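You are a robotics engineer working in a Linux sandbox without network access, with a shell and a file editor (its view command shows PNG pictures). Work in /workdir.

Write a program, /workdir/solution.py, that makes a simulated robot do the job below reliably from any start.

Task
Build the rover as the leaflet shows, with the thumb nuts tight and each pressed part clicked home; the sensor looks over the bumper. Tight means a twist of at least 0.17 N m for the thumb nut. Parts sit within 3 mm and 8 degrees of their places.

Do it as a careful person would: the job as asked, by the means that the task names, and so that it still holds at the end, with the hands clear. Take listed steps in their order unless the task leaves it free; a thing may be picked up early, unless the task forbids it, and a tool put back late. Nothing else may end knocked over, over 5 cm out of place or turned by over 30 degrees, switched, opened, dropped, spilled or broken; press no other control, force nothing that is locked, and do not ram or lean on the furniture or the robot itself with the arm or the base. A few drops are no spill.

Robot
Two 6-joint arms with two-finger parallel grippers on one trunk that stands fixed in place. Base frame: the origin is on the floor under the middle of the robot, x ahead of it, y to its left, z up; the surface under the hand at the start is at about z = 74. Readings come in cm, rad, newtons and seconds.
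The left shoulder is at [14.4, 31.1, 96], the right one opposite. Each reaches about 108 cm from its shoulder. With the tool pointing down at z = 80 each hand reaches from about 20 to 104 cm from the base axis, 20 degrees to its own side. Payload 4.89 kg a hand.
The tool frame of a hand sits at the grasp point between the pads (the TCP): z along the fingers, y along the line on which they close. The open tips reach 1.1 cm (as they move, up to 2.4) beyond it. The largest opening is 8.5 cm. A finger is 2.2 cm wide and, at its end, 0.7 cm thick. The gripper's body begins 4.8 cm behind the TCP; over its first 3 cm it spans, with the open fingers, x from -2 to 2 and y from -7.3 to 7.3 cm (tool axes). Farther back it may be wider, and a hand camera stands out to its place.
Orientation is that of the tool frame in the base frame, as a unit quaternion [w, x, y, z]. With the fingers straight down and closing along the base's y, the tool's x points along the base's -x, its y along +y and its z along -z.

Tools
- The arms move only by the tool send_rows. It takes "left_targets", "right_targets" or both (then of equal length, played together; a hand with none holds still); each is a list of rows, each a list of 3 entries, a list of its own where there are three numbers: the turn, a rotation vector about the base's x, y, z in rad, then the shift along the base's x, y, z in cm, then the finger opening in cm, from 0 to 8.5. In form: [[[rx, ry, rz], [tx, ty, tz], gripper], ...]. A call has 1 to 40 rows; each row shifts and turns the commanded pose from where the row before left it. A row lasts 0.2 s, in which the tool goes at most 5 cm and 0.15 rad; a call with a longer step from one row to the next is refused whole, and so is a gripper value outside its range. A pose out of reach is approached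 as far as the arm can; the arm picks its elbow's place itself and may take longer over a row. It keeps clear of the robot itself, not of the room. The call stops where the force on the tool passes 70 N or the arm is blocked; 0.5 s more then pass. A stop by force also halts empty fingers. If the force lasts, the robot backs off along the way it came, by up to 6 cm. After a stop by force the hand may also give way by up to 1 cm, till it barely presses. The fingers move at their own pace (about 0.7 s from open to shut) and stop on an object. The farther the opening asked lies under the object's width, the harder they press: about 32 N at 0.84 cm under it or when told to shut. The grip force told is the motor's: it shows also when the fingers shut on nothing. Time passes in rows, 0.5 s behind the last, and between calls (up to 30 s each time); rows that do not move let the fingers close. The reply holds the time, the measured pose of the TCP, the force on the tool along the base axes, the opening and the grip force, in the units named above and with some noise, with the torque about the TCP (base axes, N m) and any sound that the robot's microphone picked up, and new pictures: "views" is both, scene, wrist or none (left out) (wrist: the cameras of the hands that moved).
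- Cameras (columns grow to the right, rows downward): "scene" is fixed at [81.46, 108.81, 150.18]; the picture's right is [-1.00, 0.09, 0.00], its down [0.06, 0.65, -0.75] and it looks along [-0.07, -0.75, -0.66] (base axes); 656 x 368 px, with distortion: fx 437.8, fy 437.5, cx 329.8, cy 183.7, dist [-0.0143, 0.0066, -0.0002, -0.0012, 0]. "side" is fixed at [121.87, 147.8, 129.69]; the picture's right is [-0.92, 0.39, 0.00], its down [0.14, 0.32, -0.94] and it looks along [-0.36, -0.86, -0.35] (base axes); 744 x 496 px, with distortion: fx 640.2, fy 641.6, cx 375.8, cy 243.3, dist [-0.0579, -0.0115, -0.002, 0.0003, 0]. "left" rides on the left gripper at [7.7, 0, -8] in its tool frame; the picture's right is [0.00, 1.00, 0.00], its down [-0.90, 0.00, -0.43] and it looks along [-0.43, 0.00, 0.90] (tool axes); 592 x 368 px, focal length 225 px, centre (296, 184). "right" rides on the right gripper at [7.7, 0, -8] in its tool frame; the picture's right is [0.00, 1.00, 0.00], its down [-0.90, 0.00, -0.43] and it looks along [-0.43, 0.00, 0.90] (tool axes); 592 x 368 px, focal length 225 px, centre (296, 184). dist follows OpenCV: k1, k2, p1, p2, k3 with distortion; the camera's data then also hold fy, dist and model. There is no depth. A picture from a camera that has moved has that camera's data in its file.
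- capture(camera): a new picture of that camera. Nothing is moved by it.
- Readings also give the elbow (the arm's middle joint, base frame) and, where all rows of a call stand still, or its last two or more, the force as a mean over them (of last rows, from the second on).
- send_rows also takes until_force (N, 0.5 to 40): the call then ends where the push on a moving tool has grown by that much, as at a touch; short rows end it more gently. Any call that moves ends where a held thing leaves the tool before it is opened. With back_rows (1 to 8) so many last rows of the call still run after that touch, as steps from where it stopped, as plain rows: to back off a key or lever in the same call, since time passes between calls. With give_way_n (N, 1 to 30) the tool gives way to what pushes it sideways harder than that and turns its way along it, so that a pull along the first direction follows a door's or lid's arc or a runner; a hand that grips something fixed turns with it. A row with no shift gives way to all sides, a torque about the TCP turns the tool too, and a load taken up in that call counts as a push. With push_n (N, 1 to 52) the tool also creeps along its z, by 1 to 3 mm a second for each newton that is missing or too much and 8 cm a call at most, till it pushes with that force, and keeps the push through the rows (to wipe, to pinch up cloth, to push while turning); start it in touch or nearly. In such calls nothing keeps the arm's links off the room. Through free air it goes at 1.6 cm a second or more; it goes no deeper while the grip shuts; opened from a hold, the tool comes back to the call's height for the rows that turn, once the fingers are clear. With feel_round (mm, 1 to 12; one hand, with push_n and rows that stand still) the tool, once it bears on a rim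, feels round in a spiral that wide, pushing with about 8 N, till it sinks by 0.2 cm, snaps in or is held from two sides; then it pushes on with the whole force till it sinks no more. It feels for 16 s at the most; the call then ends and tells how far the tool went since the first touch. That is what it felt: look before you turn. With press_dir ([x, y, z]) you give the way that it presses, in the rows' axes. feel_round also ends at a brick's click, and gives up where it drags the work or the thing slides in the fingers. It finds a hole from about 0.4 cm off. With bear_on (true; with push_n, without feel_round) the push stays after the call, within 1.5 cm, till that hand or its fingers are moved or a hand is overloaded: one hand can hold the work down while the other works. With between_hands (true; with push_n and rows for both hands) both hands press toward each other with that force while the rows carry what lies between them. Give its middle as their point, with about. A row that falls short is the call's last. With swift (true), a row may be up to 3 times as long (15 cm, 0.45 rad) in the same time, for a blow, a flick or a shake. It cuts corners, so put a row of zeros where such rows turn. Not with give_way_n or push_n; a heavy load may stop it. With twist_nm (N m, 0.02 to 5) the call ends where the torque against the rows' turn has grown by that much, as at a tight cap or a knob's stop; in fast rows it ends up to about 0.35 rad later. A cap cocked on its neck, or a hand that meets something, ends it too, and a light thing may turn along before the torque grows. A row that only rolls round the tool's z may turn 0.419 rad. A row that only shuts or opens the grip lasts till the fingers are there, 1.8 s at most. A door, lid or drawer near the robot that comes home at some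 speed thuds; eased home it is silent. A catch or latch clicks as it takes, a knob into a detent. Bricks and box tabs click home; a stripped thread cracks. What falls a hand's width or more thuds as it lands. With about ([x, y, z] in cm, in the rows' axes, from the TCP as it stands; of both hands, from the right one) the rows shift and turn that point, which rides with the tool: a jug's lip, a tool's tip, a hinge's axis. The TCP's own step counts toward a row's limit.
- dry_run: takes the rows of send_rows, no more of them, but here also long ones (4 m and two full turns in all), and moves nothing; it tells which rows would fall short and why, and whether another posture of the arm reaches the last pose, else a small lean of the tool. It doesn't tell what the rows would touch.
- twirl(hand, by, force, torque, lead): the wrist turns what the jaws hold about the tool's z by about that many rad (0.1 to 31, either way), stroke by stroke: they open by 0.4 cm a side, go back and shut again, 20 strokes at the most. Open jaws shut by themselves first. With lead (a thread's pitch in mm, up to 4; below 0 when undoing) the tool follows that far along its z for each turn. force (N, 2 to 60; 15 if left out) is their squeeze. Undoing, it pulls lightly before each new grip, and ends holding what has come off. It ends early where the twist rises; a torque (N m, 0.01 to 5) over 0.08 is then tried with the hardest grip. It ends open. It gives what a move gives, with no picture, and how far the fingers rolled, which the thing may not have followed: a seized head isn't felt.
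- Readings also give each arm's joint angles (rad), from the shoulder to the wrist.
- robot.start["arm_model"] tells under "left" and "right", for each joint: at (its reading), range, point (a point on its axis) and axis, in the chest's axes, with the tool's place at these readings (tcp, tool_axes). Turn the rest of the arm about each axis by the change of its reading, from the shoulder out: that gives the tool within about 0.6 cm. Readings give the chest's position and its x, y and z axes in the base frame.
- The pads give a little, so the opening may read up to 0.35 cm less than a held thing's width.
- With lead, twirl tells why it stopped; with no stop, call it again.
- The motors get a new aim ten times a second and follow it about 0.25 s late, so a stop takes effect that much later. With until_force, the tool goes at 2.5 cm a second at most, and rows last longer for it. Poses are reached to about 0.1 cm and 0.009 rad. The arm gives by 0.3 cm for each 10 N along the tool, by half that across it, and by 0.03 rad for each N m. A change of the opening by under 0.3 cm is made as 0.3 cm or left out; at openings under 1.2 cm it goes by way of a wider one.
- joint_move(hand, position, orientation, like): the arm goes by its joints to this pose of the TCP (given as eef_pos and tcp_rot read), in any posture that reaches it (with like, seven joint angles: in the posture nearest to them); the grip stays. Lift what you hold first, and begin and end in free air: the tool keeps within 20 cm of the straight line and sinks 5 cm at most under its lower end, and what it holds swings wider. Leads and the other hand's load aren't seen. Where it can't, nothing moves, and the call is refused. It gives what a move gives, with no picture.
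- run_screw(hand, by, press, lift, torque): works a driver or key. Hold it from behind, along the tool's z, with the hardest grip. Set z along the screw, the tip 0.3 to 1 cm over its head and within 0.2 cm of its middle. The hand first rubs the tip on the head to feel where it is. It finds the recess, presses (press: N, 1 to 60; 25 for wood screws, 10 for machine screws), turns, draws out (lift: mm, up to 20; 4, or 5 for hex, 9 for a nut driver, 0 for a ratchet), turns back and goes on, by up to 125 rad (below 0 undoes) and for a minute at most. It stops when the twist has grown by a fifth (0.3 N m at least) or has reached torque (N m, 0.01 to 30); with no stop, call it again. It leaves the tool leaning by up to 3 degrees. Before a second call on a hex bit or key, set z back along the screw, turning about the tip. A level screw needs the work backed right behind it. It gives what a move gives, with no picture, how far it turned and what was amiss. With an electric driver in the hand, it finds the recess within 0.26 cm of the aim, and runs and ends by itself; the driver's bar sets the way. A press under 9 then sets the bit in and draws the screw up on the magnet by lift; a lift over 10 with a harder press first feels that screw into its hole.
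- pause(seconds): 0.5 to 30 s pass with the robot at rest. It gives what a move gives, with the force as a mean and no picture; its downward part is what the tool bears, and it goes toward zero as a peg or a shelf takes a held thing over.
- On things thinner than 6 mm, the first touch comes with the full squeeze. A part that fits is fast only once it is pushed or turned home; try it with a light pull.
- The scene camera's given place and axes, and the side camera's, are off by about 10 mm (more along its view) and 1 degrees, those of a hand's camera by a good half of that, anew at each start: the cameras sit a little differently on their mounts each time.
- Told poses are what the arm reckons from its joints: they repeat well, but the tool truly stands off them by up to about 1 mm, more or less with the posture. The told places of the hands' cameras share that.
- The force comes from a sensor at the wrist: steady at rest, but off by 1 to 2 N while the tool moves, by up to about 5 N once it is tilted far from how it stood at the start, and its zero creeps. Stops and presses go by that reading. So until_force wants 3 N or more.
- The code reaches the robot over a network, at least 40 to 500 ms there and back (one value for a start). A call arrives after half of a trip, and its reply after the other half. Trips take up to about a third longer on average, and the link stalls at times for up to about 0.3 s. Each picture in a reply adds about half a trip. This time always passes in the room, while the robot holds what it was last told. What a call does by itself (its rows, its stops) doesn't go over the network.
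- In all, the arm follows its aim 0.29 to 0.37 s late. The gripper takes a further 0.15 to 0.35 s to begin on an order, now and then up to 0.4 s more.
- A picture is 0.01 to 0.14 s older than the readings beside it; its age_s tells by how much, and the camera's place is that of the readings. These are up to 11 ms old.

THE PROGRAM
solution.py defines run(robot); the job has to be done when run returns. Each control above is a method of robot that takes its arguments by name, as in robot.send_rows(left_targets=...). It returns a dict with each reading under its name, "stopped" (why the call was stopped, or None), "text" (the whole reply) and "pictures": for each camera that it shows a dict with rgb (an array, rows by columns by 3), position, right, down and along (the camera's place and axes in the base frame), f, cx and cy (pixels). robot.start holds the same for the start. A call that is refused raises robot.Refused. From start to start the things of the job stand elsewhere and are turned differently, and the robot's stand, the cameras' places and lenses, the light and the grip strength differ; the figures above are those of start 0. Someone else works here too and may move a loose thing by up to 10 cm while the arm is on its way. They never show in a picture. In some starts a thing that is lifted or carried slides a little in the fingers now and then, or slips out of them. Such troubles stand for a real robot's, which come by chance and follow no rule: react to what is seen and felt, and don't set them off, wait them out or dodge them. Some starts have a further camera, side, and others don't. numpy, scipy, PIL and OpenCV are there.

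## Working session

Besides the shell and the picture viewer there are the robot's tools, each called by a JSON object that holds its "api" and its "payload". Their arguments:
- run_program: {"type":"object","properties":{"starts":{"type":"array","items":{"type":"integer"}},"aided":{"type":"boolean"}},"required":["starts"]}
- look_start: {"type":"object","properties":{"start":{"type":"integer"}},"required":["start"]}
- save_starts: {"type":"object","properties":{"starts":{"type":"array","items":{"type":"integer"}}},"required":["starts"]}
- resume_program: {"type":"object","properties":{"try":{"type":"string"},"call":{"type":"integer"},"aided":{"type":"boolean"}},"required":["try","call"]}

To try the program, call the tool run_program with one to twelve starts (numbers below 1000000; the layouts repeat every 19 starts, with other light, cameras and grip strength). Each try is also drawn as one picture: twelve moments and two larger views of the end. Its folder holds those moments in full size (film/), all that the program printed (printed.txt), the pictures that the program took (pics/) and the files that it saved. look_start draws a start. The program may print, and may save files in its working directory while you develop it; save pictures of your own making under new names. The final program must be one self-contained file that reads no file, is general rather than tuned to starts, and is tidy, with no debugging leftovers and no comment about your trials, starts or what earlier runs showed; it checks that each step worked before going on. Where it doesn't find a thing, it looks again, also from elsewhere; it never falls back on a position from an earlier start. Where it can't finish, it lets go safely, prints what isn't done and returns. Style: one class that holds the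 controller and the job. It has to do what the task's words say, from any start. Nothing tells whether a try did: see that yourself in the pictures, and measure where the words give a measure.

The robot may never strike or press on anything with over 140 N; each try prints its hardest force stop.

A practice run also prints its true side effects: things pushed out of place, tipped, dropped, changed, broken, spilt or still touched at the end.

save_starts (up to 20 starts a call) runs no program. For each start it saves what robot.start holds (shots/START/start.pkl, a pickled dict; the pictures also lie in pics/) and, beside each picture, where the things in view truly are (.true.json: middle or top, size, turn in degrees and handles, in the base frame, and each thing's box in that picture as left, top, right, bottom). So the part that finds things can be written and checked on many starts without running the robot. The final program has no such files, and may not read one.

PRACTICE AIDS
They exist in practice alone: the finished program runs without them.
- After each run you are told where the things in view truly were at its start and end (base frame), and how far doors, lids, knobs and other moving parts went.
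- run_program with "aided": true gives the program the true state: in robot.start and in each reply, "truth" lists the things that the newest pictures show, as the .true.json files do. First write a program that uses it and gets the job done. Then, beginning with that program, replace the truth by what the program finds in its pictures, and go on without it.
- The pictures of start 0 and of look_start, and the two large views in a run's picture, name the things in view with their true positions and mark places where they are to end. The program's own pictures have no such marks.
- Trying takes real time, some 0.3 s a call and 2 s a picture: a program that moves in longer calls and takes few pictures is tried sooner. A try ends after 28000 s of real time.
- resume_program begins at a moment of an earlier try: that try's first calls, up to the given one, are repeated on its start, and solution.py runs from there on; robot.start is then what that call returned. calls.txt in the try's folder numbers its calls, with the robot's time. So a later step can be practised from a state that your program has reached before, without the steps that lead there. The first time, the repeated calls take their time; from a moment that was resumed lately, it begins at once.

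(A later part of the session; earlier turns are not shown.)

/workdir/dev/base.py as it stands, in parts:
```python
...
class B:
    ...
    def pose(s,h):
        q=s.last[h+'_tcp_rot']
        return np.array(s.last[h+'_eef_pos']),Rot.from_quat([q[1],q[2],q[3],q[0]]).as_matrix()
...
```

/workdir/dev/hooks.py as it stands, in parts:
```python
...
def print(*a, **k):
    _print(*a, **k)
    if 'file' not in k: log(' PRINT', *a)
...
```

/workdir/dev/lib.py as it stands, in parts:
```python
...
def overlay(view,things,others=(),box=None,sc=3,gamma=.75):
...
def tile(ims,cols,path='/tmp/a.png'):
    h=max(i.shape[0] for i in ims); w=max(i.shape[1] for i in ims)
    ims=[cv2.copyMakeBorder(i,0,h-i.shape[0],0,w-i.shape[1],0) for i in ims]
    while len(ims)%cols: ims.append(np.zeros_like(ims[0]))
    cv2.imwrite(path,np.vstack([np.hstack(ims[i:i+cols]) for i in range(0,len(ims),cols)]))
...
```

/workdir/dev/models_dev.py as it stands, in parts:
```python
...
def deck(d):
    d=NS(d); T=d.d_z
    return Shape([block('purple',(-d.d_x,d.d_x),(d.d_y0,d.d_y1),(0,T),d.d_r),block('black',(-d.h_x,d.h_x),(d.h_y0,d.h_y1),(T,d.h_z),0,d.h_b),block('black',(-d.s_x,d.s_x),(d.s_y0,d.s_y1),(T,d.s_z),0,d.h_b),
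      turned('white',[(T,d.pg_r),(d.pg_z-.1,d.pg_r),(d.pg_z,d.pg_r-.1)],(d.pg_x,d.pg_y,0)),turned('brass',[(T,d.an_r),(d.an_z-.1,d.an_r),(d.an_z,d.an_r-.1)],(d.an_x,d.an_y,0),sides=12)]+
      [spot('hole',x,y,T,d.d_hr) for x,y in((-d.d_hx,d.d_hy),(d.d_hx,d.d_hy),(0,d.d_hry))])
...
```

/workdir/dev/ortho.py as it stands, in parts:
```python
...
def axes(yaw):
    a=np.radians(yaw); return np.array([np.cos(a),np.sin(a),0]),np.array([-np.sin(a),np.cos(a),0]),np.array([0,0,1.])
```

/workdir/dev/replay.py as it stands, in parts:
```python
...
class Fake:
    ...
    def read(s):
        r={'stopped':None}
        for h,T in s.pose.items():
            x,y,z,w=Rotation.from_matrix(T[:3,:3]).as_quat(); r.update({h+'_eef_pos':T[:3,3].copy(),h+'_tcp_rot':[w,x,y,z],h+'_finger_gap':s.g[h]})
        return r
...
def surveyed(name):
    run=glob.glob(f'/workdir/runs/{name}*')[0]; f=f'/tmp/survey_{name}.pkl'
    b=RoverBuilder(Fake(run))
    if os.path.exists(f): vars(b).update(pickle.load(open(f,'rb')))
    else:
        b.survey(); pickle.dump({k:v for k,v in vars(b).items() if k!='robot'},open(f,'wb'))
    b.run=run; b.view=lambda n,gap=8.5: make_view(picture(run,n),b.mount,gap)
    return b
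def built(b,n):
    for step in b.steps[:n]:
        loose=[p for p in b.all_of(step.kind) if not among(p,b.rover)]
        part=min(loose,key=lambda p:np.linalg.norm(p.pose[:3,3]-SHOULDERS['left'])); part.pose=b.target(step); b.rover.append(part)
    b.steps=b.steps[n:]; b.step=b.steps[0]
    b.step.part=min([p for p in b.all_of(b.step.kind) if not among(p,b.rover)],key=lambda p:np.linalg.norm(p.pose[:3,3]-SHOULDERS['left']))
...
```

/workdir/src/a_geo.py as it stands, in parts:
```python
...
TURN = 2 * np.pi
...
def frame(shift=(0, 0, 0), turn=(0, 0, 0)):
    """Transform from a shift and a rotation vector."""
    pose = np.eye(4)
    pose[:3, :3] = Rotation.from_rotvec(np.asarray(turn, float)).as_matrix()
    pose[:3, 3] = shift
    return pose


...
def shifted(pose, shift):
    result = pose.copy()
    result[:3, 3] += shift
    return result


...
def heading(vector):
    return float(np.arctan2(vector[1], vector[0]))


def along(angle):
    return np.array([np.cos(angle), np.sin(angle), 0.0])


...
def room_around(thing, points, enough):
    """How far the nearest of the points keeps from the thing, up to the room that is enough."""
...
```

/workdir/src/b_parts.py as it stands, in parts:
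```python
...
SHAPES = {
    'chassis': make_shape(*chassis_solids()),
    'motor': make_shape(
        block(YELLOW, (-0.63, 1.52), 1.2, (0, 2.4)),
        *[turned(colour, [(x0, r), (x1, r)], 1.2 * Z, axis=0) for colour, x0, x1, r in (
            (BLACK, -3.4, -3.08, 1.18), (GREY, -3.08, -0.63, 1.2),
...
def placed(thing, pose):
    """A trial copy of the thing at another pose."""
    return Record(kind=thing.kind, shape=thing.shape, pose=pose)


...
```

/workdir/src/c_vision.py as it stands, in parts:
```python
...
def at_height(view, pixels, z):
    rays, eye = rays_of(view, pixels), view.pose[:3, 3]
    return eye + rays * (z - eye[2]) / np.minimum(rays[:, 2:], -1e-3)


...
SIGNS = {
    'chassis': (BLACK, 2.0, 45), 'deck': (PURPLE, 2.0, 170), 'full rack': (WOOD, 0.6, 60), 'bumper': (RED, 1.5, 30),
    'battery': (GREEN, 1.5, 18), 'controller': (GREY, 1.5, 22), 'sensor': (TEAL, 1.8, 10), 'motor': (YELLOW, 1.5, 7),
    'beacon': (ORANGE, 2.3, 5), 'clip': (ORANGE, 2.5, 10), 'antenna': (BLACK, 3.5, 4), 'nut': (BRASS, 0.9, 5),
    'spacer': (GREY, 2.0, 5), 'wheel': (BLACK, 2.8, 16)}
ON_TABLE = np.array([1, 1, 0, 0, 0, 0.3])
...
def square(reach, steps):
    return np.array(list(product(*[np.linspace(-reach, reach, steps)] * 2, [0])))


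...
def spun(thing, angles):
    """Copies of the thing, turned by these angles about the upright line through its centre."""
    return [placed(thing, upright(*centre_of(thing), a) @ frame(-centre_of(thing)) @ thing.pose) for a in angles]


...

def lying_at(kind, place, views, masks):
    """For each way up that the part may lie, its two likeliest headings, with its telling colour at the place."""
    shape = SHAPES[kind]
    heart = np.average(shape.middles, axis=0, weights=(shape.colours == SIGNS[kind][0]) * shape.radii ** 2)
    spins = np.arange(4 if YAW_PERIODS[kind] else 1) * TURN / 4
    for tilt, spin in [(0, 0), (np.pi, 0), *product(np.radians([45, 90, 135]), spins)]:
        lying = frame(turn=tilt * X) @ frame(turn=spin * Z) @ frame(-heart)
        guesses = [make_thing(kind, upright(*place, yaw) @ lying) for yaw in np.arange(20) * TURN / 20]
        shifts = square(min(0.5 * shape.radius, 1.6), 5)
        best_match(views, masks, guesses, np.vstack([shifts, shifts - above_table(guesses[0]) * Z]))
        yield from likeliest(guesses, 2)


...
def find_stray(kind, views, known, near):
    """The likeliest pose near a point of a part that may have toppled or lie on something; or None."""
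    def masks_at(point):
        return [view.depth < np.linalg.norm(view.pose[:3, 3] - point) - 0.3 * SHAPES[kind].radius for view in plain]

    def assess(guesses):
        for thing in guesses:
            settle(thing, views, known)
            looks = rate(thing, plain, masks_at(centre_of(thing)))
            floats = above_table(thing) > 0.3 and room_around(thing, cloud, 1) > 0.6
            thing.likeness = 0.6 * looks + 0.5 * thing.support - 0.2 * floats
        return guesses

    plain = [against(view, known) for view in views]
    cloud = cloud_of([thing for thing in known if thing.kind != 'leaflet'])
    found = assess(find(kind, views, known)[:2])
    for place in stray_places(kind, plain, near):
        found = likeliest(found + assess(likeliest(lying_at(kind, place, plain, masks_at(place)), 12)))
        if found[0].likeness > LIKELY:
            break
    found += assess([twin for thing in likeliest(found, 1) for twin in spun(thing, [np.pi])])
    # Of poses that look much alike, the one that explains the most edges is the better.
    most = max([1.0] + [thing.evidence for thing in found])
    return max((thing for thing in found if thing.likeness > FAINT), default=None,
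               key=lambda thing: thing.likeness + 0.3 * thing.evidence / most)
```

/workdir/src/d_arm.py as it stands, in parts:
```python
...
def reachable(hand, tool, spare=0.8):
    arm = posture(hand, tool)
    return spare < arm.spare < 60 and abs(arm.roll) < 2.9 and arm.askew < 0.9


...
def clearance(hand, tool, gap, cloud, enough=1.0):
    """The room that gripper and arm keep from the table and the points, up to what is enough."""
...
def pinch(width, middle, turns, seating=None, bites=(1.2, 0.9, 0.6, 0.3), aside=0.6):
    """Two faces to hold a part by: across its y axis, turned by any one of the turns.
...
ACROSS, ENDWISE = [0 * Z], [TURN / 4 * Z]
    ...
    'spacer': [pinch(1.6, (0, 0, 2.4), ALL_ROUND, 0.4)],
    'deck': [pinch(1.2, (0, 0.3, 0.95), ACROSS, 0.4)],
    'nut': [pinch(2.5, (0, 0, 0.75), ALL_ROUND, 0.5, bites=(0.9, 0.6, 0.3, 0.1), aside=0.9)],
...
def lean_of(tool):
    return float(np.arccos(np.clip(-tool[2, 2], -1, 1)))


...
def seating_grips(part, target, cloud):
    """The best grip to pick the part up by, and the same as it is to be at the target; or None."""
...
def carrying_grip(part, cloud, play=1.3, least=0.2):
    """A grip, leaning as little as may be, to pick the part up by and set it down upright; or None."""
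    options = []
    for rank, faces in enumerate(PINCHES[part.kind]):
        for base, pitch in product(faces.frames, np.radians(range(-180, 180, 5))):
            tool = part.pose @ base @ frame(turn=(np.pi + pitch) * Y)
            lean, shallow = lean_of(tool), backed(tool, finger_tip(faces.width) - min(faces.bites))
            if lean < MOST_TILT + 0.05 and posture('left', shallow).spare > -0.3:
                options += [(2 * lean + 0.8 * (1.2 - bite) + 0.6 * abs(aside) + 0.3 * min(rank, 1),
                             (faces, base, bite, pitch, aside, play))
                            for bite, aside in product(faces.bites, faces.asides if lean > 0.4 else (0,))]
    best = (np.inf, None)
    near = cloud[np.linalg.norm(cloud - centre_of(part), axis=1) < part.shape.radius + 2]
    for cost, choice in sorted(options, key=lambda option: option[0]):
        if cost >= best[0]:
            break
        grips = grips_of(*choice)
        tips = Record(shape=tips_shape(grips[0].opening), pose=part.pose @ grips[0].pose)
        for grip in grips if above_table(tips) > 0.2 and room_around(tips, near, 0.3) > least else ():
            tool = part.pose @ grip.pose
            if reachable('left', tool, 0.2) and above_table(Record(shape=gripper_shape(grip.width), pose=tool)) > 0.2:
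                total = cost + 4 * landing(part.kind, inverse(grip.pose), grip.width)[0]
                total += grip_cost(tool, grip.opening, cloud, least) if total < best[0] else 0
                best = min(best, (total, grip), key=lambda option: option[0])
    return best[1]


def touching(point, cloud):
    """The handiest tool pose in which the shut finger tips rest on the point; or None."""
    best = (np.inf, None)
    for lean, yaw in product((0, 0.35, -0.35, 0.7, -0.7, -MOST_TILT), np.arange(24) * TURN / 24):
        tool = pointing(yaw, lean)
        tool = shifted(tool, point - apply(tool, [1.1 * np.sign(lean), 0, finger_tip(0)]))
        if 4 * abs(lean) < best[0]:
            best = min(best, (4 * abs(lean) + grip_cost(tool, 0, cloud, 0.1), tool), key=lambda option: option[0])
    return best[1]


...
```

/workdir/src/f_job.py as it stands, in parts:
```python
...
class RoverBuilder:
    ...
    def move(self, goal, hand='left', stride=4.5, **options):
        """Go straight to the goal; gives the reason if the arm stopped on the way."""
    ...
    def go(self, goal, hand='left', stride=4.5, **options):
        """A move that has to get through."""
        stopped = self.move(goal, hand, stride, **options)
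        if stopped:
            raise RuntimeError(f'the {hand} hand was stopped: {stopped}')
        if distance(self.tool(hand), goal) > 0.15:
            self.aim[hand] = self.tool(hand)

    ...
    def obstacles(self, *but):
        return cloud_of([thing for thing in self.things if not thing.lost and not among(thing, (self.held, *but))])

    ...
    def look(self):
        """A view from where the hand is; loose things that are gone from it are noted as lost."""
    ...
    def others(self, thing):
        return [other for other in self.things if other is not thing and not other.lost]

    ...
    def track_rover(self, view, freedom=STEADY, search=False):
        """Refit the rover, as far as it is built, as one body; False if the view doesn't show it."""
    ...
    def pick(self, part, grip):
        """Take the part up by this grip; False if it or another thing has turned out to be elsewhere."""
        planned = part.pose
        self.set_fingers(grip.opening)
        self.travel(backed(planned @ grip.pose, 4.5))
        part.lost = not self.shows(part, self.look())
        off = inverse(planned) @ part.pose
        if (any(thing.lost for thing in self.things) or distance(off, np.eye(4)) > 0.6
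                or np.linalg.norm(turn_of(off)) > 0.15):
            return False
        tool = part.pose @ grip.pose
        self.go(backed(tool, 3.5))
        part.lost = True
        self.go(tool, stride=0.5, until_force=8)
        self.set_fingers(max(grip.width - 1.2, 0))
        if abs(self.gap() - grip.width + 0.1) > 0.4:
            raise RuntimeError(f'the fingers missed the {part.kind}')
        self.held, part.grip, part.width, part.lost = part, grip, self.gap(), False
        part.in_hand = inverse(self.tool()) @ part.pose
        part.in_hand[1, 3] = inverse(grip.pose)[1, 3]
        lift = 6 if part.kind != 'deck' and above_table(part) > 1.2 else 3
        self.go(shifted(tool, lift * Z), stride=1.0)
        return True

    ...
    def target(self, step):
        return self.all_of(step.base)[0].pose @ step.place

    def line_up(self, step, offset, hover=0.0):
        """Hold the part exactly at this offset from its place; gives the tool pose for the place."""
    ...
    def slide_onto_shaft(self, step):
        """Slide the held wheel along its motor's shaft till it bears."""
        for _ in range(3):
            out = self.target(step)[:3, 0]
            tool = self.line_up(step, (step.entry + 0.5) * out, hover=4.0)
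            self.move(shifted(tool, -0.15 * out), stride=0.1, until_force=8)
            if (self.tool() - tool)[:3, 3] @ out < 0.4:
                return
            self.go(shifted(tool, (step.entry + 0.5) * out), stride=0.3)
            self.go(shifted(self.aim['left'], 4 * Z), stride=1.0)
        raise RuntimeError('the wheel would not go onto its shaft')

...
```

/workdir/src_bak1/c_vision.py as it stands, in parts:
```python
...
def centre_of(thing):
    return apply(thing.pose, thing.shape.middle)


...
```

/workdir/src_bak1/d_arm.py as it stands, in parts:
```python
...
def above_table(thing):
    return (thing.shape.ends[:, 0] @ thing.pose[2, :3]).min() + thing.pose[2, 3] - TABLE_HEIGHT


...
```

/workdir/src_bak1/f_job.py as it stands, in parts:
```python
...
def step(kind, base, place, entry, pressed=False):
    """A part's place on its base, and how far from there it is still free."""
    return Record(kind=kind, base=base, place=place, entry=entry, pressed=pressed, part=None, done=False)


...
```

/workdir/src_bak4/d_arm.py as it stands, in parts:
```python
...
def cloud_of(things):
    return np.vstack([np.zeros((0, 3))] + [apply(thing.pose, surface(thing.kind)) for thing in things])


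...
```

```bash
cd /workdir && cat /tmp/tw.py; ls runs | tail -30; d=$(ls -d runs/039_start237*); grep -n "== 04_wheel" -A75 $d/log.txt | cut -c1-220
```

```text
exec(open('/workdir/dev/replay.py').read().split("if __name__")[0])
b=surveyed('040_start257'); built(b,4); w=b.step.part; w.lost=True
f=PINCHES['wheel'][0]; gs=grips_of(f,f.frames[0],.9); ims=[]
print(b.track_rover(b.view(130,4.9),ON_TABLE))
for hov,after,side in ((161,167,(169,172)),(214,220,(222,224)),(291,296,())):
    v=b.view(hov,5.5); T=b.target(b.step)
    g=min(gs,key=lambda g:np.linalg.norm(turn_of(inverse(T@g.pose)@v.tool)))
    w.in_hand=inverse(g.pose); w.pose=v.tool@w.in_hand; w.lost=False; b.held=w
    b.measure_load(v); ok=b.track_rover(v); T=b.target(b.step)
    print(hov,ok,'wheel rel target',(inverse(T)@w.pose)[:3,3],np.degrees(turn_of(inverse(T)@w.pose)).round(1),'in hand',(w.in_hand-inverse(g.pose))[:3,3],'rover',b.rover[0].pose[:3,3],round(np.degrees(heading(b.rover[0].pose[:3,0])),2))
    ims.append(overlay(v,[w]+b.rover,b.things,(190,160,400,368),sc=2.4))
    b.held=None; w.lost=True; T0=T
    for n in (after,)+side:
        v=b.view(n,6.3); t=placed(w,shifted(T0,-.15*T0[:3,0])); fit([t],[v],b.others(w),ON_TABLE); w.pose=t.pose; w.lost=False
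        body=joined(b.rover); fit([body],[v],[w],ON_TABLE,(8,4,2,1,.8)); ch=body.pose@inverse(b.rover[0].pose)
        for p in b.rover: p.pose=ch@p.pose
        T=b.target(b.step); m=[p for p in b.rover if p.kind=='motor']; m=min(m,key=lambda p:distance(p.pose,T)); tm=placed(m,m.pose); fit([tm],[v],b.others(m),IN_PLACE)
        print('   ',n,'wheel rel new target',(inverse(T)@t.pose)[:3,3],'rel old',(inverse(T0)@t.pose)[:3,3],f'sup {t.support:.2f} {body.support:.2f}','motor off',(inverse(m.pose)@tm.pose)[:3,3],np.degrees(turn_of(inverse(m.pose)@tm.pose)).round(1),round(np.degrees(heading(b.rover[0].pose[:3,0])),2))
        if n==after: ims.append(overlay(v,[w]+b.rover,b.things,(190,150,400,358),sc=2.4))
tile([ims[i] for i in (0,2,4,1,3,5)],3)
035_start233
035_start234
035_start235
036_start224
037_start224
038_start224
039_start236
039_start237
039_start238
039_start239
039_start240
039_start241
039_start242
039_start243
039_start244
039_start245
039_start246
039_start247
040_start248
040_start249
040_start250
040_start251
040_start252
040_start253
040_start254
040_start255
040_start256
040_start257
040_start258
040_start259
305:== 04_wheel after call 213 cpu 102 wall 723
306- pick wheel at [109.24  50.78  77.62] up1.00 w5.6 lean36 spare1.2 roll-0.9
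307-  #214 t465.6 send_ l n1 [0. 0. 0.]  -> [79.1, 25.62, 84.14] F[ 0.7  0.5 -0.1] M[-0.06  0.11  0.  ] g6.89/0.1  
308-  #215 t467.0 send_ l n1 [0.   0.   0.91]  -> [79.09, 25.63, 85.12] F[ 0.9 -0.1  0.7] M[0.03 0.12 0.  ] g6.89/0.1  
309-  #216 t470.4 send_ l n8 [26.66 23.11  0.  ]  -> [105.83, 48.7, 85.07] F[ 0.  -1.3  2.7] M[0.07 0.22 0.04] g6.89/0.0  
310-  #217 t471.8 send_ l n1 [ 0.    0.   -2.25]  -> [105.83, 48.7, 82.84] F[-0.2 -0.6  2.2] M[0.01 0.16 0.  ] g6.89/0.1  
311-  #218 look
312- shows wheel True sup0.81 d [-0.06 -0.01 -0.  ] r[-0.   0.  -1.4]
313-  #219 t473.6 send_ l n1 [ 0.49  0.4  -0.81]  -> [106.33, 49.06, 82.04] F[-0.1 -1.1  2.7] M[0.06 0.2  0.03] g6.89/0.1  
314-  #220 t476.2 send_ l n8 [ 1.82  0.92 -2.85] {'until_force': 8} -> [108.13, 49.93, 79.23] F[ 0.1 -1.2  2.9] M[0.05 0.24 0.06] g6.89/0.0  
315-  #221 t477.9 send_ l n1 [0. 0. 0.]  -> [108.12, 49.93, 79.21] F[ 0.  -1.   3.2] M[0.02 0.26 0.03] g5.59/41.2  
316-  #222 t479.5 send_ l n3 [-0.02  0.09  2.86]  -> [108.15, 50.05, 82.01] F[-0.1 -1.1  1.7] M[0.08 0.16 0.03] g5.59/40.7  
317-  #223 look
318- load wheel d [-0.01  0.01 -0.04] r[ 0.   0.  -0.3]  
319-  #224 t484.5 send_ l n11 [-20.32  -8.87   1.33]  -> [87.77, 41.15, 83.35] F[1.1 0.4 0.1] M[-0.04  0.16 -0.05] g5.59/41.0  
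320-  #225 look
321- load wheel d [ 0.02  0.   -0.02] r[ 0.   0.  -0.3]  
322-  #226 t488.1 send_ l n9 [ 0.02 -0.02 -4.21] {'until_force': 8} -> [87.81, 41.16, 79.1] F[ 0.5 -0.6  0.5] M[0.09 0.11 0.03] g5.59/40.6  
323-  #227 t490.9 send_ l n10 [ 0.  0. -1.] {'until_force': 3.5} -> [87.8, 41.15, 78.44] F[ 0.3 -0.2  2.3] M[0.06 0.1  0.03] g5.59/40.7  STOP : the force on the tool changed by as much as was asked; the 
324-  #228 t493.4 send_ l n1 [0. 0. 0.]  -> [87.69, 41.16, 78.42] F[ 0.6 -0.8  1.3] M[0.13 0.13 0.05] g6.29/0.0  
325-  #229 t495.1 send_ l n4 [-2.06  1.12  3.88]  -> [85.62, 42.28, 82.25] F[ 1.5  0.1 -0.1] M[-0.01  0.17 -0.05] g6.29/0.2  
326- SETDOWN wheel [88.98 40.5  76.8 ] lost False lean 30
327- pick wheel at [88.98 40.5  76.8 ] up1.00 w5.6 lean0 spare9.5 roll0.7
328-  #230 t496.8 send_ l n1 [0. 0. 0.]  -> [85.64, 42.27, 82.26] F[ 1.3  0.3 -0.1] M[-0.03  0.16 -0.06] g6.96/0.1  
329-  #231 t499.5 send_ l n4 [ 3.24 -1.77  0.08]  -> [88.91, 40.54, 82.4] F[-0.1  0.4  0.5] M[-0.04 -0.02  0.02] g6.96/0.0  
330-  #232 look
331- shows wheel True sup0.80 d [ 0.1  -0.06  0.  ] r[ 0.  -0.   0.3]
332-  #233 t501.4 send_ l n1 [-0.05  0.1  -1.  ]  -> [88.83, 40.67, 81.44] F[ 0.4 -0.3  0.9] M[0.04 0.05 0.03] g6.96/0.1  
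333-  #234 t504.7 send_ l n7 [-0.   0.  -3.5] {'until_force': 8} -> [88.84, 40.66, 77.84] F[0.3 0.  1.1] M[0.01 0.05 0.02] g6.96/0.0  
334-  #235 t506.4 send_ l n1 [0. 0. 0.]  -> [88.84, 40.66, 77.82] F[0.7 0.2 0.7] M[-0.03  0.09  0.03] g5.52/40.6  
335-  #236 t508.0 send_ l n3 [0. 0. 3.]  -> [88.81, 40.63, 80.82] F[ 1.1 -0.2 -0.4] M[0.06 0.16 0.01] g5.52/41.3  
336-  #237 t509.8 send_ l n3 [0.  0.  6.1]  -> [88.82, 40.66, 86.96] F[1.  0.1 0.3] M[0.02 0.14 0.02] g5.52/41.1  
337-  #238 t512.6 send_ l n9 [-13.76 -16.94   0.  ]  -> [75.03, 23.67, 86.95] F[1.  0.3 0.4] M[-0.04  0.16  0.03] g5.52/41.2  
338-  #239 t513.9 send_ l n2 [ 0.    0.   -3.63]  -> [75.05, 23.71, 83.32] F[ 0.6 -0.9  0.9] M[0.15 0.09 0.02] g5.52/41.0  
339-  #240 t515.5 send_ l n3 [ 0.   0.  -1.5]  -> [75.07, 23.69, 81.82] F[ 0.4 -0.9  1. ] M[0.14 0.04 0.01] g5.52/40.8  
340-  #241 look
341- load wheel d [-0.08 -0.   -0.  ] r[0.  0.1 0.2]  
342- track True sup0.55 d [-0.04 -0.02  0.  ] r[-0.  -0.  -0.1] 
343-  #242 t519.3 send_ l n9 [-0.05  0.01 -4.  ]  -> [74.97, 23.73, 77.82] F[ 0.5 -0.3  0.3] M[0.06 0.07 0.03] g5.52/40.9  
344-  #243 t524.3 send_ l n20 [1.8  0.77 0.05] {'until_force': 8} -> [76.75, 24.53, 77.82] F[-0.1  0.1  0.6] M[-0.02  0.05  0.03] g5.52/40.9  
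345-  #244 t525.9 send_ l n1 [0. 0. 0.]  -> [76.75, 24.51, 77.82] F[ 0.3 -0.1  1. ] M[0.01 0.05 0.03] g6.31/0.0  
346-  #245 t527.4 send_ l n3 [-0.04 -0.01  4.45]  -> [76.74, 24.53, 82.29] F[0.5 0.1 0.5] M[0.01 0.07 0.01] g6.31/0.0  
347-  #246 look
348- track True sup0.56 d [-1.24  0.08  0.  ] r[0.  0.  0.6] 
349-  #247 t529.8 send_ l n2 [2.79 1.42 5.65]  -> [79.52, 25.93, 87.94] F[ 0.6 -0.2  0.2] M[0.05 0.09 0.  ] g6.31/0.0  
350-  #248 look
351- track True sup0.60 d [-0.04 -0.01 -0.  ] r[ 0.   0.  -0.1] 
352-  #249 t534.3 send_ l n12 [-0.57 -2.52 -0.  ]  -> [78.95, 23.42, 87.89] F[-0.2  0.3  0.4] M[-0.04 -0.01  0.03] g6.31/0.1  
353-  #250 look
354- track True sup0.66 d [ 0.02 -0.02 -0.  ] r[ 0.  -0.  -0.1] 
355- SITS wheel False sup0.19 d [-0.13 -0.17 -0.03] r[ 0.   0.8 -0.9] fast False
356- PRINT Setback: the wheel does not sit in its place.
357-  #251 t536.8 send_ l n1 [0. 0. 0.]  -> [78.95, 23.43, 87.9] F[0.1 0.2 0.5] M[-0.03  0.02  0.03] g6.91/0.1  
358-  #252 t539.7 send_ l n6 [0.02 0.02 5.01] {'until_force': 15} -> [78.93, 23.39, 92.88] F[ 0.1 -0.4  0.2] M[0.07 0.03 0.02] g6.91/0.1  
359-  #253 t541.3 send_ l n1 [0. 0. 0.]  -> [78.93, 23.39, 92.87] F[ 0.2 -0.4  0. ] M[0.07 0.04 0.01] g8.52/0.1  
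360-  #254 t543.5 send_ l n6 [5.72 4.76 0.02]  -> [84.56, 28.14, 92.88] F[ 0.4 -0.2  0.6] M[0.04 0.03 0.04] g8.52/0.1  
361-  #255 look
362- track True sup0.64 d [ 0.01  0.01 -0.  ] r[ 0. -0. -0.] 
363-  #256 look
364- track True sup0.64 d [-0.01 -0.02 -0.  ] r[ 0. -0.  0.] 
365-  #257 t547.4 send_ l n6 [-5.14 -2.18 -4.93]  -> [79.48, 25.98, 88.01] F[ 0.5 -0.3  0.2] M[0.07 0.08 0.02] g8.52/0.1  
366-  #258 look
367- track True sup0.61 d [-0.03  0.04 -0.  ] r[ 0. -0.  0.] 
368-  #259 t551.9 send_ l n12 [-0.56 -2.58  0.  ]  -> [78.81, 23.47, 88.0] F[0.6 0.6 0.6] M[-0.08  0.09  0.03] g8.52/0.1  
369-  #260 look
370- track True sup0.66 d [ 0.03 -0.05  0.  ] r[ 0.  -0.  -0.1] 
371- SITS wheel True sup0.23 d [-0.11 -0.19 -0.04] r[-0.   1.  -0.5] fast False
372-  #261 t554.2 send_ l n1 [0. 0. 0.]  -> [78.81, 23.48, 88.01] F[0.7 0.4 0.8] M[-0.04  0.09  0.03] g8.11/0.0  
373-  #262 t555.6 send_ l n2 [ 1.55  2.76 -7.03]  -> [80.38, 26.23, 80.94] F[ 0.7 -0.8  1.3] M[0.11 0.08 0.03] g8.11/0.0  
374-  #263 t557.1 send_ l n10 [ 0.  0. -2.] {'until_force': 5} -> [80.38, 26.25, 80.82] F[ 0.4 -0.4  2.7] M[0.09 0.11 0.02] g8.16/0.3  STOP  the force on the tool changed by as much as was asked; the c
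375-  #264 t558.5 send_ l n2 [-0.02 -0.02  2.15]  -> [80.38, 26.22, 82.93] F[-0.2 -0.2  0.2] M[ 0.04 -0.02  0.02] g8.11/0.1  
376- PRINT Setback: the wheel did not come fast.
377-  #265 t560.3 send_ l n1 [0. 0. 0.]  -> [80.38, 26.22, 82.93] F[ 0.  -0.6  0.7] M[0.09 0.01 0.03] g8.52/0.1  
378-  #266 t563.3 send_ l n6 [-0.01  0.01  5.  ] {'until_force': 15} -> [80.4, 26.21, 87.98] F[0.6 0.  0.2] M[0.02 0.09 0.02] g8.52/0.1  
379-  #267 t564.4 send_ l n1 [0. 0. 0.]  -> [80.4, 26.21, 87.96] F[ 0.7 -0.1 -0.2] M[0.03 0.09 0.01] g8.52/0.0  
380-  #268 t566.8 send_ l n7 [4.24 1.95 4.92]  -> [84.71, 28.18, 92.87] F[ 0.8 -0.5  0.2] M[0.08 0.08 0.03] g8.52/0.1  
```

```bash
cd /workdir && ls -t dev | head -40; grep -l -i "drop" dev/*.py; cat dev/build.py
```

```text
replay.py
pics.py
t_sits.py
chk.py
hooks.py
dt.py
droptest.py
chain.py
heights.py
ends.py
rank.py
roll.py
crop.py
ev
inject.py
fs.py
sv.py
ds.py
ml2.py
mc.py
ml.py
drop.py
g3.py
lg
sh.py
build.py
g1.py
g2.py
w12.pkl
w6.pkl
w11.pkl
w5.pkl
w10.pkl
w4.pkl
w3.pkl
w9.pkl
w2.pkl
w8.pkl
w7.pkl
w1.pkl
dev/drop.py
dev/droptest.py
dev/dt.py
dev/inject.py
import sys,glob
# build.py [final | script.py] 
s=''.join(open(f).read() for f in sorted(glob.glob('/workdir/src/[a-z]_*.py')))
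if sys.argv[1:]!=['final']:
    s+='\nVERBOSE=%s\n'%('-v' in sys.argv)+open('/workdir/dev/hooks.py').read()
    for f in sys.argv[1:]:
        if f.endswith('.py'): s+='\n'+open(f).read()
open('/workdir/solution.py','w').write(s); compile(s,'s','exec')
```

```bash
cd /workdir && cat dev/inject.py dev/droptest.py dev/chk.py dev/ev; sed -n 1,60p dev/lib.py
```

```text
# practice only: lets parts fall on their way, to exercise the recovery
_lu0 = _B.line_up
def _inject(b, step, rng):
    here, there, cloud = b.aim['left'], b.target(step), b.obstacles()
    for _ in range(80):
        u = rng.uniform(0, 1); p = (1 - u) * here[:3, 3] + u * there[:3, 3]; p[2] = rng.uniform(79, 89)
        tilt = rng.uniform(0, 1.4 if step.kind != 'deck' else 0.2) * along(rng.uniform(0, TURN))
        tool = frame(p, tilt) @ frame(turn=turn_of(here)); d = along(rng.uniform(0, TURN)) * rng.uniform(0, 2.2)
        poses = [shifted(tool, k * d) for k in range(-3, 3)]
        if all(reachable('left', q, 1) and b.room(q, cloud) > 1 and clearance('left', q, 8.5, cloud) > .5 for q in poses) and b.way_to(poses[0]): break
    else: return
    b.travel(poses[0]); shut = b.opening['left']
    log(f' INJECT {step.kind} at {p} tilt {np.linalg.norm(tilt):.1f} speed {np.linalg.norm(d) * 5:.0f}')
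    b.call('send_rows', left_targets=[[[0, 0, 0], d.tolist(), float(shut if k < 2 else 8.5)] for k in range(5)])
    b.aim['left'] = b.tool(); b.set_fingers(shut)
def _line_up(self, step, *a, **k):
    if not getattr(step, 'dropped', False):
        step.dropped = True
        rng = np.random.default_rng([int(abs(self.things[1].pose[1, 3])), int(self.things[2].pose[0, 3]), len(self.steps), SEED])
        if rng.uniform() < CHANCE.get(step.kind, CHANCE['*']): _inject(self, step, rng)
    return _lu0(self, step, *a, **k)
_B.line_up = _line_up
_co0 = _B.carry_out
def _carry_out(self, step):
    if 19 - len(self.steps) >= LIMIT: raise RuntimeError('limit')
    if not [t for t in self.all_of(step.kind) if not among(t, self.rover)]: return print('SKIPPED', step.kind)
    try: return _co0(self, step)
    except Exception as e:
        if not isinstance(e, RuntimeError): log(_tb.format_exc())
        print('FAILED', step.kind, e)
        if step.kind in ('deck', 'spacer', 'motor'): raise RuntimeError('structural')
        self.things = [t for t in self.things if not t.lost and (t is not step.part or t is self.held)]
        self.get_clear()
_B.carry_out = _carry_out
# practice only: drop parts of some kinds over and over, and see whether they come back into the hand upright
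class _Cap(BaseException): pass
_c1 = _B.call
def _capped(self, control, **k):
    if self.readings.get('t', 0) > CAP + 500: raise _Cap()
    return _c1(self, control, **k)
_B.call = _capped
def _drop(b, step, rng):
    here, there, cloud = b.aim['left'], b.target(step), b.obstacles()
    for _ in range(200):
        u = rng.uniform(0.1, 0.75); p = (1 - u) * here[:3, 3] + u * there[:3, 3]; p[2] = rng.uniform(80, 87)
        tilt = rng.uniform(*TILT) * along(rng.uniform(0, TURN))
        tool = frame(p, tilt) @ frame(turn=turn_of(here)); d = unit((there - here)[:3, 3] * [1, 1, 0]) * rng.uniform(0, 2.2)
        poses = [shifted(tool, k * d) for k in range(-3, 3)]
        if b.over_table(p[None], 9)[0] and all(reachable('left', q, 1) and b.room(q, cloud) > 1 and clearance('left', q, 8.5, cloud) > .5 for q in poses) and b.way_to(poses[0]): break
    else: return
    b.travel(poses[0]); shut = b.opening['left']
    log(f' INJECT {step.kind} at {p} tilt {np.linalg.norm(tilt):.1f} speed {np.linalg.norm(d) * 5:.0f}')
    b.call('send_rows', left_targets=[[[0, 0, 0], d.tolist(), float(shut if k < 2 else 8.5)] for k in range(5)])
    b.aim['left'] = b.tool(); b.set_fingers(shut)
def _install(self, step, again):
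    step.part.lost |= again
    self.fetch(step)
    if not again: _drop(self, step, self.rng)
    self.look(); log(f' RESULT {step.kind} held #{_N["call"]}', _tr(self, step.part))
    self.set_down()
_B.install = _install
def _build(self):
    self.survey()
    self.rng = np.random.default_rng([int(abs(self.things[1].pose[1, 3] * 10)), int(self.things[2].pose[0, 3] * 10), SEED])
    steps = [s for s in self.steps if s.kind in KINDS]; n = 0
    try:
        while self.readings['t'] < CAP:
            kind = KINDS[self.rng.integers(len(KINDS))]; step = next(s for s in steps if s.kind == kind); n += 1
            parts = self.all_of(step.kind)
            if not parts: continue
            self.step, step.part = step, parts[self.rng.integers(len(parts))]
            log(f'== {n:02d}_{step.kind} after call {_N["call"]}')
            for attempt in range(3):
                try:
                    if attempt: self.get_clear(); self.locate_rover()
                    self.install(step, attempt > 0); break
                except RuntimeError as e: log(' PRINT', e)
            else:
                log(' RESULT', step.kind, 'FAILED'); self.things = [t for t in self.things if not t.lost and t is not step.part]
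                if not any(self.all_of(k) for k in KINDS): break
    except _Cap: log(' RESULT cap')
_B.build = _build
# chk.py RUN : clicks, nut torques, setbacks and arm blocks of each start
import sys,glob,re
for d in sorted(glob.glob(f'/workdir/runs/{sys.argv[1]}_start*')):
    t=open(d+'/log.txt').read()
    tw=[[max(map(float,m.split())) for m in re.findall(r'WRING \[(.*?)\]',part)] for part in t.split(' TIGHTEN')[:-1]]
    heard=re.findall(r"'heard': '([^']*)'",t)
    moved=[m for m in re.findall(r'track True sup\S+ d \[(.*?)\] r\[(.*?)\]',t) if max(abs(float(x)) for x in m[0].split())>.6 or abs(float(m[1].split()[-1]))>2.5]
    print(d[-3:],'snaps',sum('snap' in h for h in heard),[h for h in heard if h!='snap'],tw,'tips',t.count('FINGERTIPS'),'blocked',t.count('arm was blocked'),'lost',re.findall(r'FOUND (\w+)',t),moved or '')
#!/bin/bash
# recovery events of a run, from step $2 on, at most $3 lines
grep -E "^ (INJECT|FOUND|DRAG|SETDOWN|PRINT|pick|FINGER|sink|SITS)|^==|rror|look" /workdir/runs/$1/log.txt | sed -n "/^== $2/,\$p" | awk '/look/{n=$1; next} /^ sink/{printf "%s ", $3; next} {print n, $0}' | sed -E 's/  */ /g; s/\[ /[/g; s/ \]/]/g; s/([0-9]\.[0-9])[0-9]+( |\])/\1\2/g; s/ spare.*//; s/PRINT Setback: //; s/ cpu.*//' | cut -c1-130 | head -${3:-30}
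import glob,pickle,sys,time,json,os
def src(*names): return ''.join(open(f).read() for n in names for f in sorted(glob.glob(f'/workdir/src/{n}*.py')))
exec(compile(src(*os.environ.get('PARTS','a b c d e').split()),'src','exec'))
np.set_printoptions(precision=3,suppress=True,linewidth=170)
def load(run,pat='*'): return [pickle.load(open(f,'rb')) for f in sorted(glob.glob(f'/workdir/runs/{run}/snap{pat}.pkl'))]
def overlay(view,things,others=(),box=None,sc=3,gamma=.75):
    es=[e for e in (expected_edges(view,t,list(things)+list(others)) for t in things) if len(e.points)]
    if box is None: box=(0,0,*view.size)
    elif isinstance(box,int):
        p=es[0].pixels; lo=np.maximum(p.min(0)-box,0).astype(int); hi=(p.max(0)+box).astype(int); box=(*lo,*hi)
    im=np.clip(view.rgb[box[1]:box[3],box[0]:box[2],::-1],0,255); im=(255*(im/255)**gamma).astype(np.uint8)
    if sc>20: sc=sc/max(im.shape[:2])
    im=cv2.resize(im,None,fx=sc,fy=sc,interpolation=cv2.INTER_CUBIC)
    for e in es:
        search_edges(e,2); w=(e.score*np.exp(-.5*(e.place/.8)**2)).max(1)
        for p,k in zip(e.pixels,w):
            cv2.circle(im,tuple((((p-box[:2]+.5)*sc-.5)*16).astype(int)),14,(0,255,0) if k>.2 else (0,0,255),-1,cv2.LINE_AA,4)
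    return im
def tile(ims,cols,path='/tmp/a.png'):
    h=max(i.shape[0] for i in ims); w=max(i.shape[1] for i in ims)
    ims=[cv2.copyMakeBorder(i,0,h-i.shape[0],0,w-i.shape[1],0) for i in ims]
    while len(ims)%cols: ims.append(np.zeros_like(ims[0]))
    cv2.imwrite(path,np.vstack([np.hstack(ims[i:i+cols]) for i in range(0,len(ims),cols)]))
KIND={'rover chassis':'chassis','gear motor':'motor','rover battery':'battery','spacer':'spacer','rover deck':'deck','motor clip':'clip','rover wheel':'wheel','bumper':'bumper','thumb nut':'nut'}
def true_things(truth):
    out=[]
    for t in truth:
        k=KIND[t['name']]; x,y,z=t['centre']; yaw=np.radians(t['yaw']); z0=t['foot_top_z'][0]
        T=upright(x,y,z0,yaw)
        if k=='chassis': T=T@frame((0,-.35,0))
        if k=='wheel': T=upright(x,y,z,yaw+np.pi/2)
        out.append(make_thing(k,T))
    return out
```

```bash
cd /workdir && python3 - <<'E'
import re
def sub(f,a,b):
    s=open(f).read(); assert s.count(a)==1,(f,a,s.count(a)); open(f,'w').write(s.replace(a,b))
c='src/c_vision.py'; d='src/d_arm.py'; f='src/f_job.py'
sub(c,'''def lying_at(kind, place, views, masks):
    """For each way up that the part may lie, its two likeliest headings, with its telling colour at the place."""
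    shape = SHAPES[kind]
    heart = np.average(shape.middles, axis=0, weights=(shape.colours == SIGNS[kind][0]) * shape.radii ** 2)
''','''def heart_of(kind):
    """The middle of a part's telling colour."""
    shape = SHAPES[kind]
    return np.average(shape.middles, axis=0, weights=(shape.colours == SIGNS[kind][0]) * shape.radii ** 2)


def twins_of(thing):
    """Copies of the thing with much the same outline: turned by half about the upright or one of its own axes."""
    heart = heart_of(thing.kind)
    return spun(thing, [np.pi]) + [placed(thing, thing.pose @ frame(heart, np.pi * axis) @ frame(-heart))
                                   for axis in (X, Y, Z)]


def lying_at(kind, place, views, masks):
    """For each way up that the part may lie, its two likeliest headings, with its telling colour at the place."""
''')
sub(c,'''frame(turn=spin * Z) @ frame(-heart)
        guesses''','''frame(turn=spin * Z) @ frame(-heart_of(kind))
        guesses''')
sub(c,'square(min(0.5 * shape.radius, 1.6), 5)','square(min(0.5 * SHAPES[kind].radius, 1.6), 5)')
sub(c,'for twin in spun(thing, [np.pi])])','for twin in twins_of(thing)])')
sub(d,"'deck': [pinch(1.2, (0, 0.3, 0.95), ACROSS, 0.4)],","'deck': [pinch(1.2, (0, 0.3, 0.95), ACROSS, 0.4, bites=(0.4, 0.2, 0, -0.3))],")
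sub(d,'''    near = cloud[np.linalg.norm(cloud - centre_of(part), axis=1) < part.shape.radius + 2]
''','''    near, own = cloud[np.linalg.norm(cloud - centre_of(part), axis=1) < part.shape.radius + 2], cloud_of([part])
''')
sub(d,'''        for grip in grips if above_table(tips) > 0.2 and room_around(tips, near, 0.3) > least else ():
''','''        if above_table(tips) < 0.2 or room_around(tips, near, 0.3) < least or room_around(tips, own, 0.3) < 0.05:
            continue
        for grip in grips:
''')
sub(d,'''def touching(point, cloud):''','''def way_out(part, tool, cloud):
    """The level shift, mostly none, that draws a gripped part from under other things before it is lifted."""
    def snags(shift):
        return room_around(placed(part, shifted(part.pose, shift)), cloud, 0.1) < 0

    def snags_above(shift):
        return sum(snags(shift + height * Z) for height in np.arange(0.5, 4, 0.5))

    best = (snags_above(0 * Z) - 1.5, 0 * Z)
    for angle in np.arange(16) * TURN / 16 if best[0] > 0 else ():
        cost = 0.0
        for shift in np.outer(np.arange(0.5, 6, 0.5), along(angle)):
            hand = shifted(tool, shift)
            if not reachable('left', hand, 0.2) or clearance('left', hand, part.grip.width, cloud) < 0.1:
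                break
            cost += 0.1 + snags(shift)
            best = min(best, (cost + snags_above(shift), shift), key=lambda option: option[0])
    return best[1]


def touching(point, cloud):''')
sub(f,'''        lift = 6 if part.kind != 'deck' and above_table(part) > 1.2 else 3
        self.go(shifted(tool, lift * Z), stride=1.0)
''','''        aside = way_out(part, tool, self.obstacles())
        if aside.any():
            self.go(shifted(tool, 1.3 * aside), stride=0.5, until_force=8)
        lift = 6 if part.kind != 'deck' and above_table(part) > 1.2 else 3
        self.go(shifted(tool, 1.3 * aside + lift * Z), stride=1.0)
''')
sub(f,'''        """Slide the held wheel along its motor's shaft till it bears."""
        for _ in range(3):
            out = self.target(step)[:3, 0]
            tool = self.line_up(step, (step.entry + 0.5) * out, hover=4.0)
            self.move(shifted(tool, -0.15 * out), stride=0.1, until_force=8)
            if (self.tool() - tool)[:3, 3] @ out < 0.4:
                return
            self.go(shifted(tool, (step.entry + 0.5) * out), stride=0.3)
''','''        """Slide the held wheel onto its motor's shaft; if it only pushes the rover away, try again a little aside."""
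        for aside in (0, 0.1, -0.1):
            out, across = self.target(step)[:3, :2].T
            start = (step.entry + 0.5) * out + aside * across
            tool = self.line_up(step, start, hover=4.0)
            self.move(shifted(tool, aside * across - 0.15 * out), stride=0.1, until_force=8)
            self.track_rover(self.look(), ON_TABLE)
            if (step.part.pose - self.target(step))[:3, 3] @ out < 0.6:
                return
            self.go(shifted(tool, start), stride=0.3)
''')
E
cat > /tmp/t2.py <<'E'
exec(open('/workdir/dev/replay.py').read().split("if __name__")[0])
def P(T): return f'{T[:3,3].round(2)} yaw {np.degrees(heading(T[:3,0])):.0f} up{T[:3,2].round(3)}'
ims=[]
for name,tr,pics,near in (('040_start256',484,(519,521,523),[81,23,81.]),('040_start257',None,(520,524,528),None)):
    b=surveyed(name); built(b,11); deck=b.step.part; deck.lost=True
    vs=[b.view(n) for n in pics]
    print(b.track_rover(b.view(tr,2.3) if tr else vs[1],ON_TABLE,search=not tr),P(b.rover[0].pose))
    if near is None: near=at_height(vs[1],np.array([[296,150.]]),75)[0]
    t0=time.time(); t=find_stray('deck',vs,b.others(deck),np.array(near)); print(P(t.pose),centre_of(t),t.likeness,t.support,time.time()-t0)
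    deck.pose=t.pose; deck.lost=False
    cloud=b.obstacles(deck); s=seating_grips(deck,b.target(b.step),cloud); print('seating',bool(s)); g=s[0] if s else carrying_grip(deck,cloud); tool=deck.pose@g.pose
    print('grip',g.pose.round(2),g.opening,P(tool),np.degrees(lean_of(tool)))
    deck.grip=g; t0=time.time(); print('way out',way_out(deck,tool,cloud),time.time()-t0, [round(room_around(placed(deck,shifted(deck.pose,h*Z)),cloud,.5),2) for h in np.arange(0,4,.5)])
    ims+=[overlay(x,[deck],b.things,sc=1.0) for x in vs]
tile(ims,3)
E
python3 /tmp/t2.py
```

```text
True [82.98 27.29 74.  ] yaw -154 up[0. 0. 1.]
[81.18 23.6  80.66] yaw -149 up[-0.179 -0.185  0.966] [81.047 23.461 81.368] 0.7329380891281638 0.5829147097456671 20.760507345199585
seating False
grip [[ 0.97  0.    0.26 -0.58]
 [ 0.   -1.    0.    0.3 ]
 [ 0.26  0.   -0.97  3.12]
 [ 0.    0.    0.    1.  ]] 2.5 [81.26 23.05 83.8 ] yaw -148 up[-0.042  0.05  -0.998] 3.761216096273725
way out [0. 0. 0.] 0.008203268051147461 [np.float64(-0.0), np.float64(0.48), 0.5, 0.5, 0.5, 0.5, 0.5, 0.5]
True [82.36 33.6  74.  ] yaw -147 up[0. 0. 1.]
[73.45 22.93 75.25] yaw -137 up[0.158 0.145 0.977] [73.571 23.039 75.968] 0.748634301483371 0.5416418588668843 8.310584545135498
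seating False
grip [[ 0.98  0.   -0.17  0.39]
 [ 0.   -1.    0.    0.3 ]
 [-0.17 -0.   -0.98  3.17]
 [ 0.    0.    0.    1.  ]] 2.5 [73.88 22.91 78.43] yaw -137 up[-0.031 -0.028 -0.999] 2.403652072806047
way out [-0.5  0.   0. ] 2.6698954105377197 [np.float64(0.0), np.float64(-0.05), np.float64(-0.11), np.float64(-0.16), np.float64(-0.18), np.float64(-0.11), np.float64(-0.11), np.float64(-0.18)]
```

View /tmp/a.png

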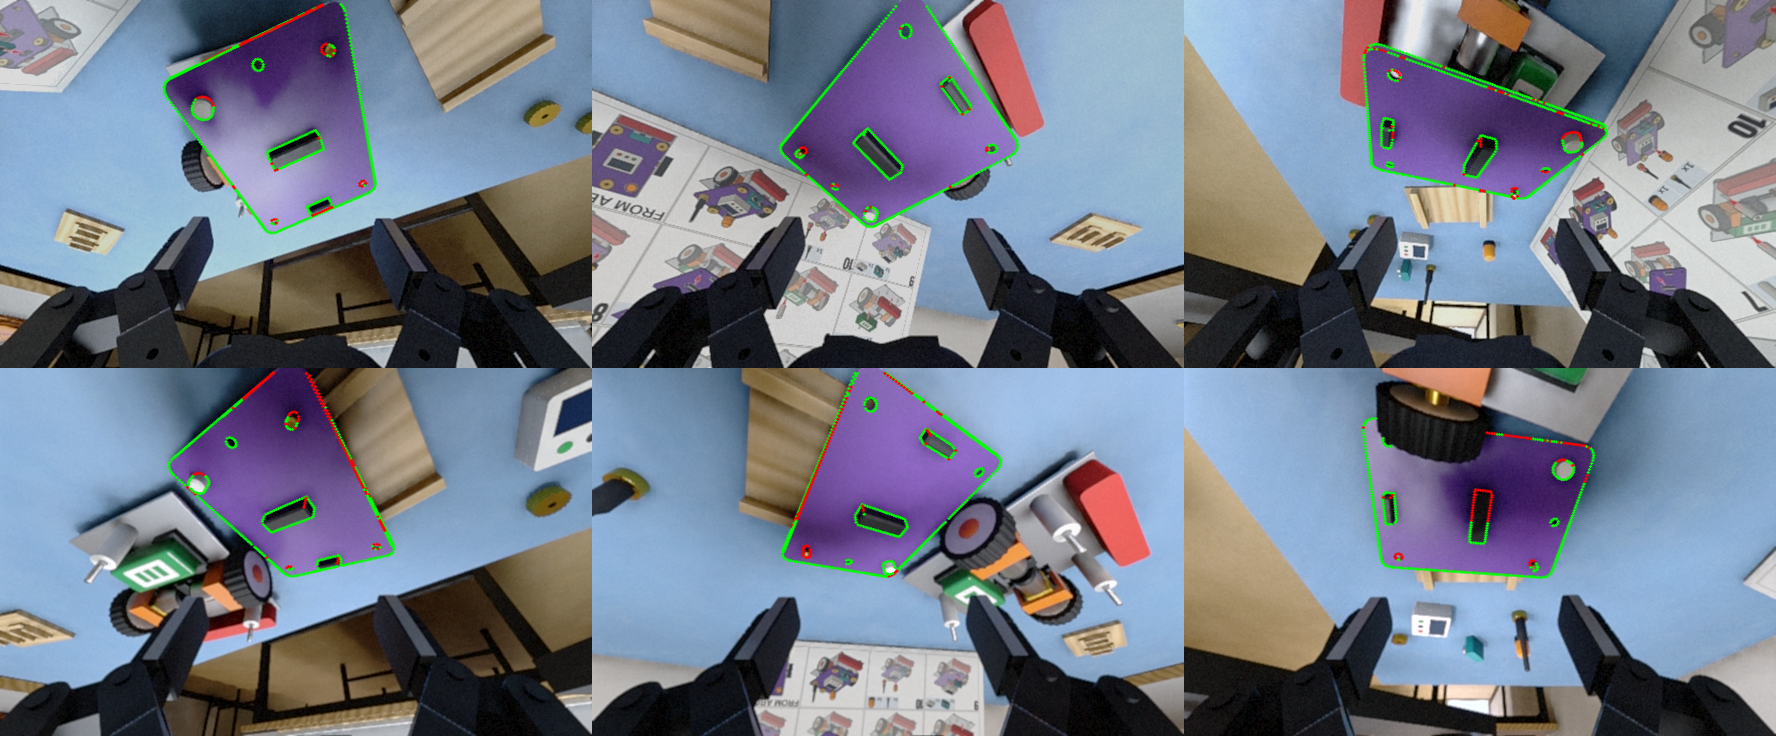

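```bash
cd /workdir && python3 - <<'E'
import re
def sub(f,a,b):
    s=open(f).read(); assert s.count(a)==1,(f,a,s.count(a)); open(f,'w').write(s.replace(a,b))
c='src/c_vision.py'; d='src/d_arm.py'; f='src/f_job.py'
s=open(d).read(); i=s.index('def way_out'); j=s.index('def touching')
open(d,'w').write(s[:i]+'''def way_out(part, tool, cloud):
    """The level shift, mostly none, that draws a gripped part from under other things before it is lifted."""
    def room(shift):
        return room_around(placed(part, shifted(part.pose, shift)), cloud, 1)

    def snags_above(shift):
        return sum(room(shift + height * Z) < 0 for height in np.arange(0.5, 4, 0.5))

    best = (snags_above(0 * Z) - 1.5, 0 * Z)
    for angle in np.arange(16) * TURN / 16 if best[0] > 0 else ():
        cost = 1.0
        for shift in np.outer(np.arange(0.5, 6, 0.5), along(angle)):
            hand = shifted(tool, shift)
            cost += 0.1 + (room(shift) < min(room(0 * Z), 0) - 0.05)
            if (cost - 1 > best[0] or not reachable('left', hand, 0.2)
                    or clearance('left', hand, part.grip.width, cloud) < 0.1):
                break
            best = min(best, (cost + snags_above(shift) - room(shift + 2 * Z), shift), key=lambda option: option[0])
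    return best[1]


'''+s[j:])
sub(f,'''            self.go(shifted(tool, 1.3 * aside), stride=0.5, until_force=8)''','''            self.go(shifted(tool, aside), stride=0.5, until_force=8)''')
sub(f,'''shifted(tool, 1.3 * aside + lift * Z)''','''shifted(tool, aside + lift * Z)''')
E
python3 /tmp/t2.py | grep way
```

```text
way out [0. 0. 0.] 0.008829116821289062 [np.float64(-0.0), np.float64(0.48), 0.5, 0.5, 0.5, 0.5, 0.5, 0.5]
way out [-0.354 -0.354  0.   ] 1.2546687126159668 [np.float64(0.0), np.float64(-0.05), np.float64(-0.11), np.float64(-0.16), np.float64(-0.18), np.float64(-0.11), np.float64(-0.11), np.float64(-0.18)]
```

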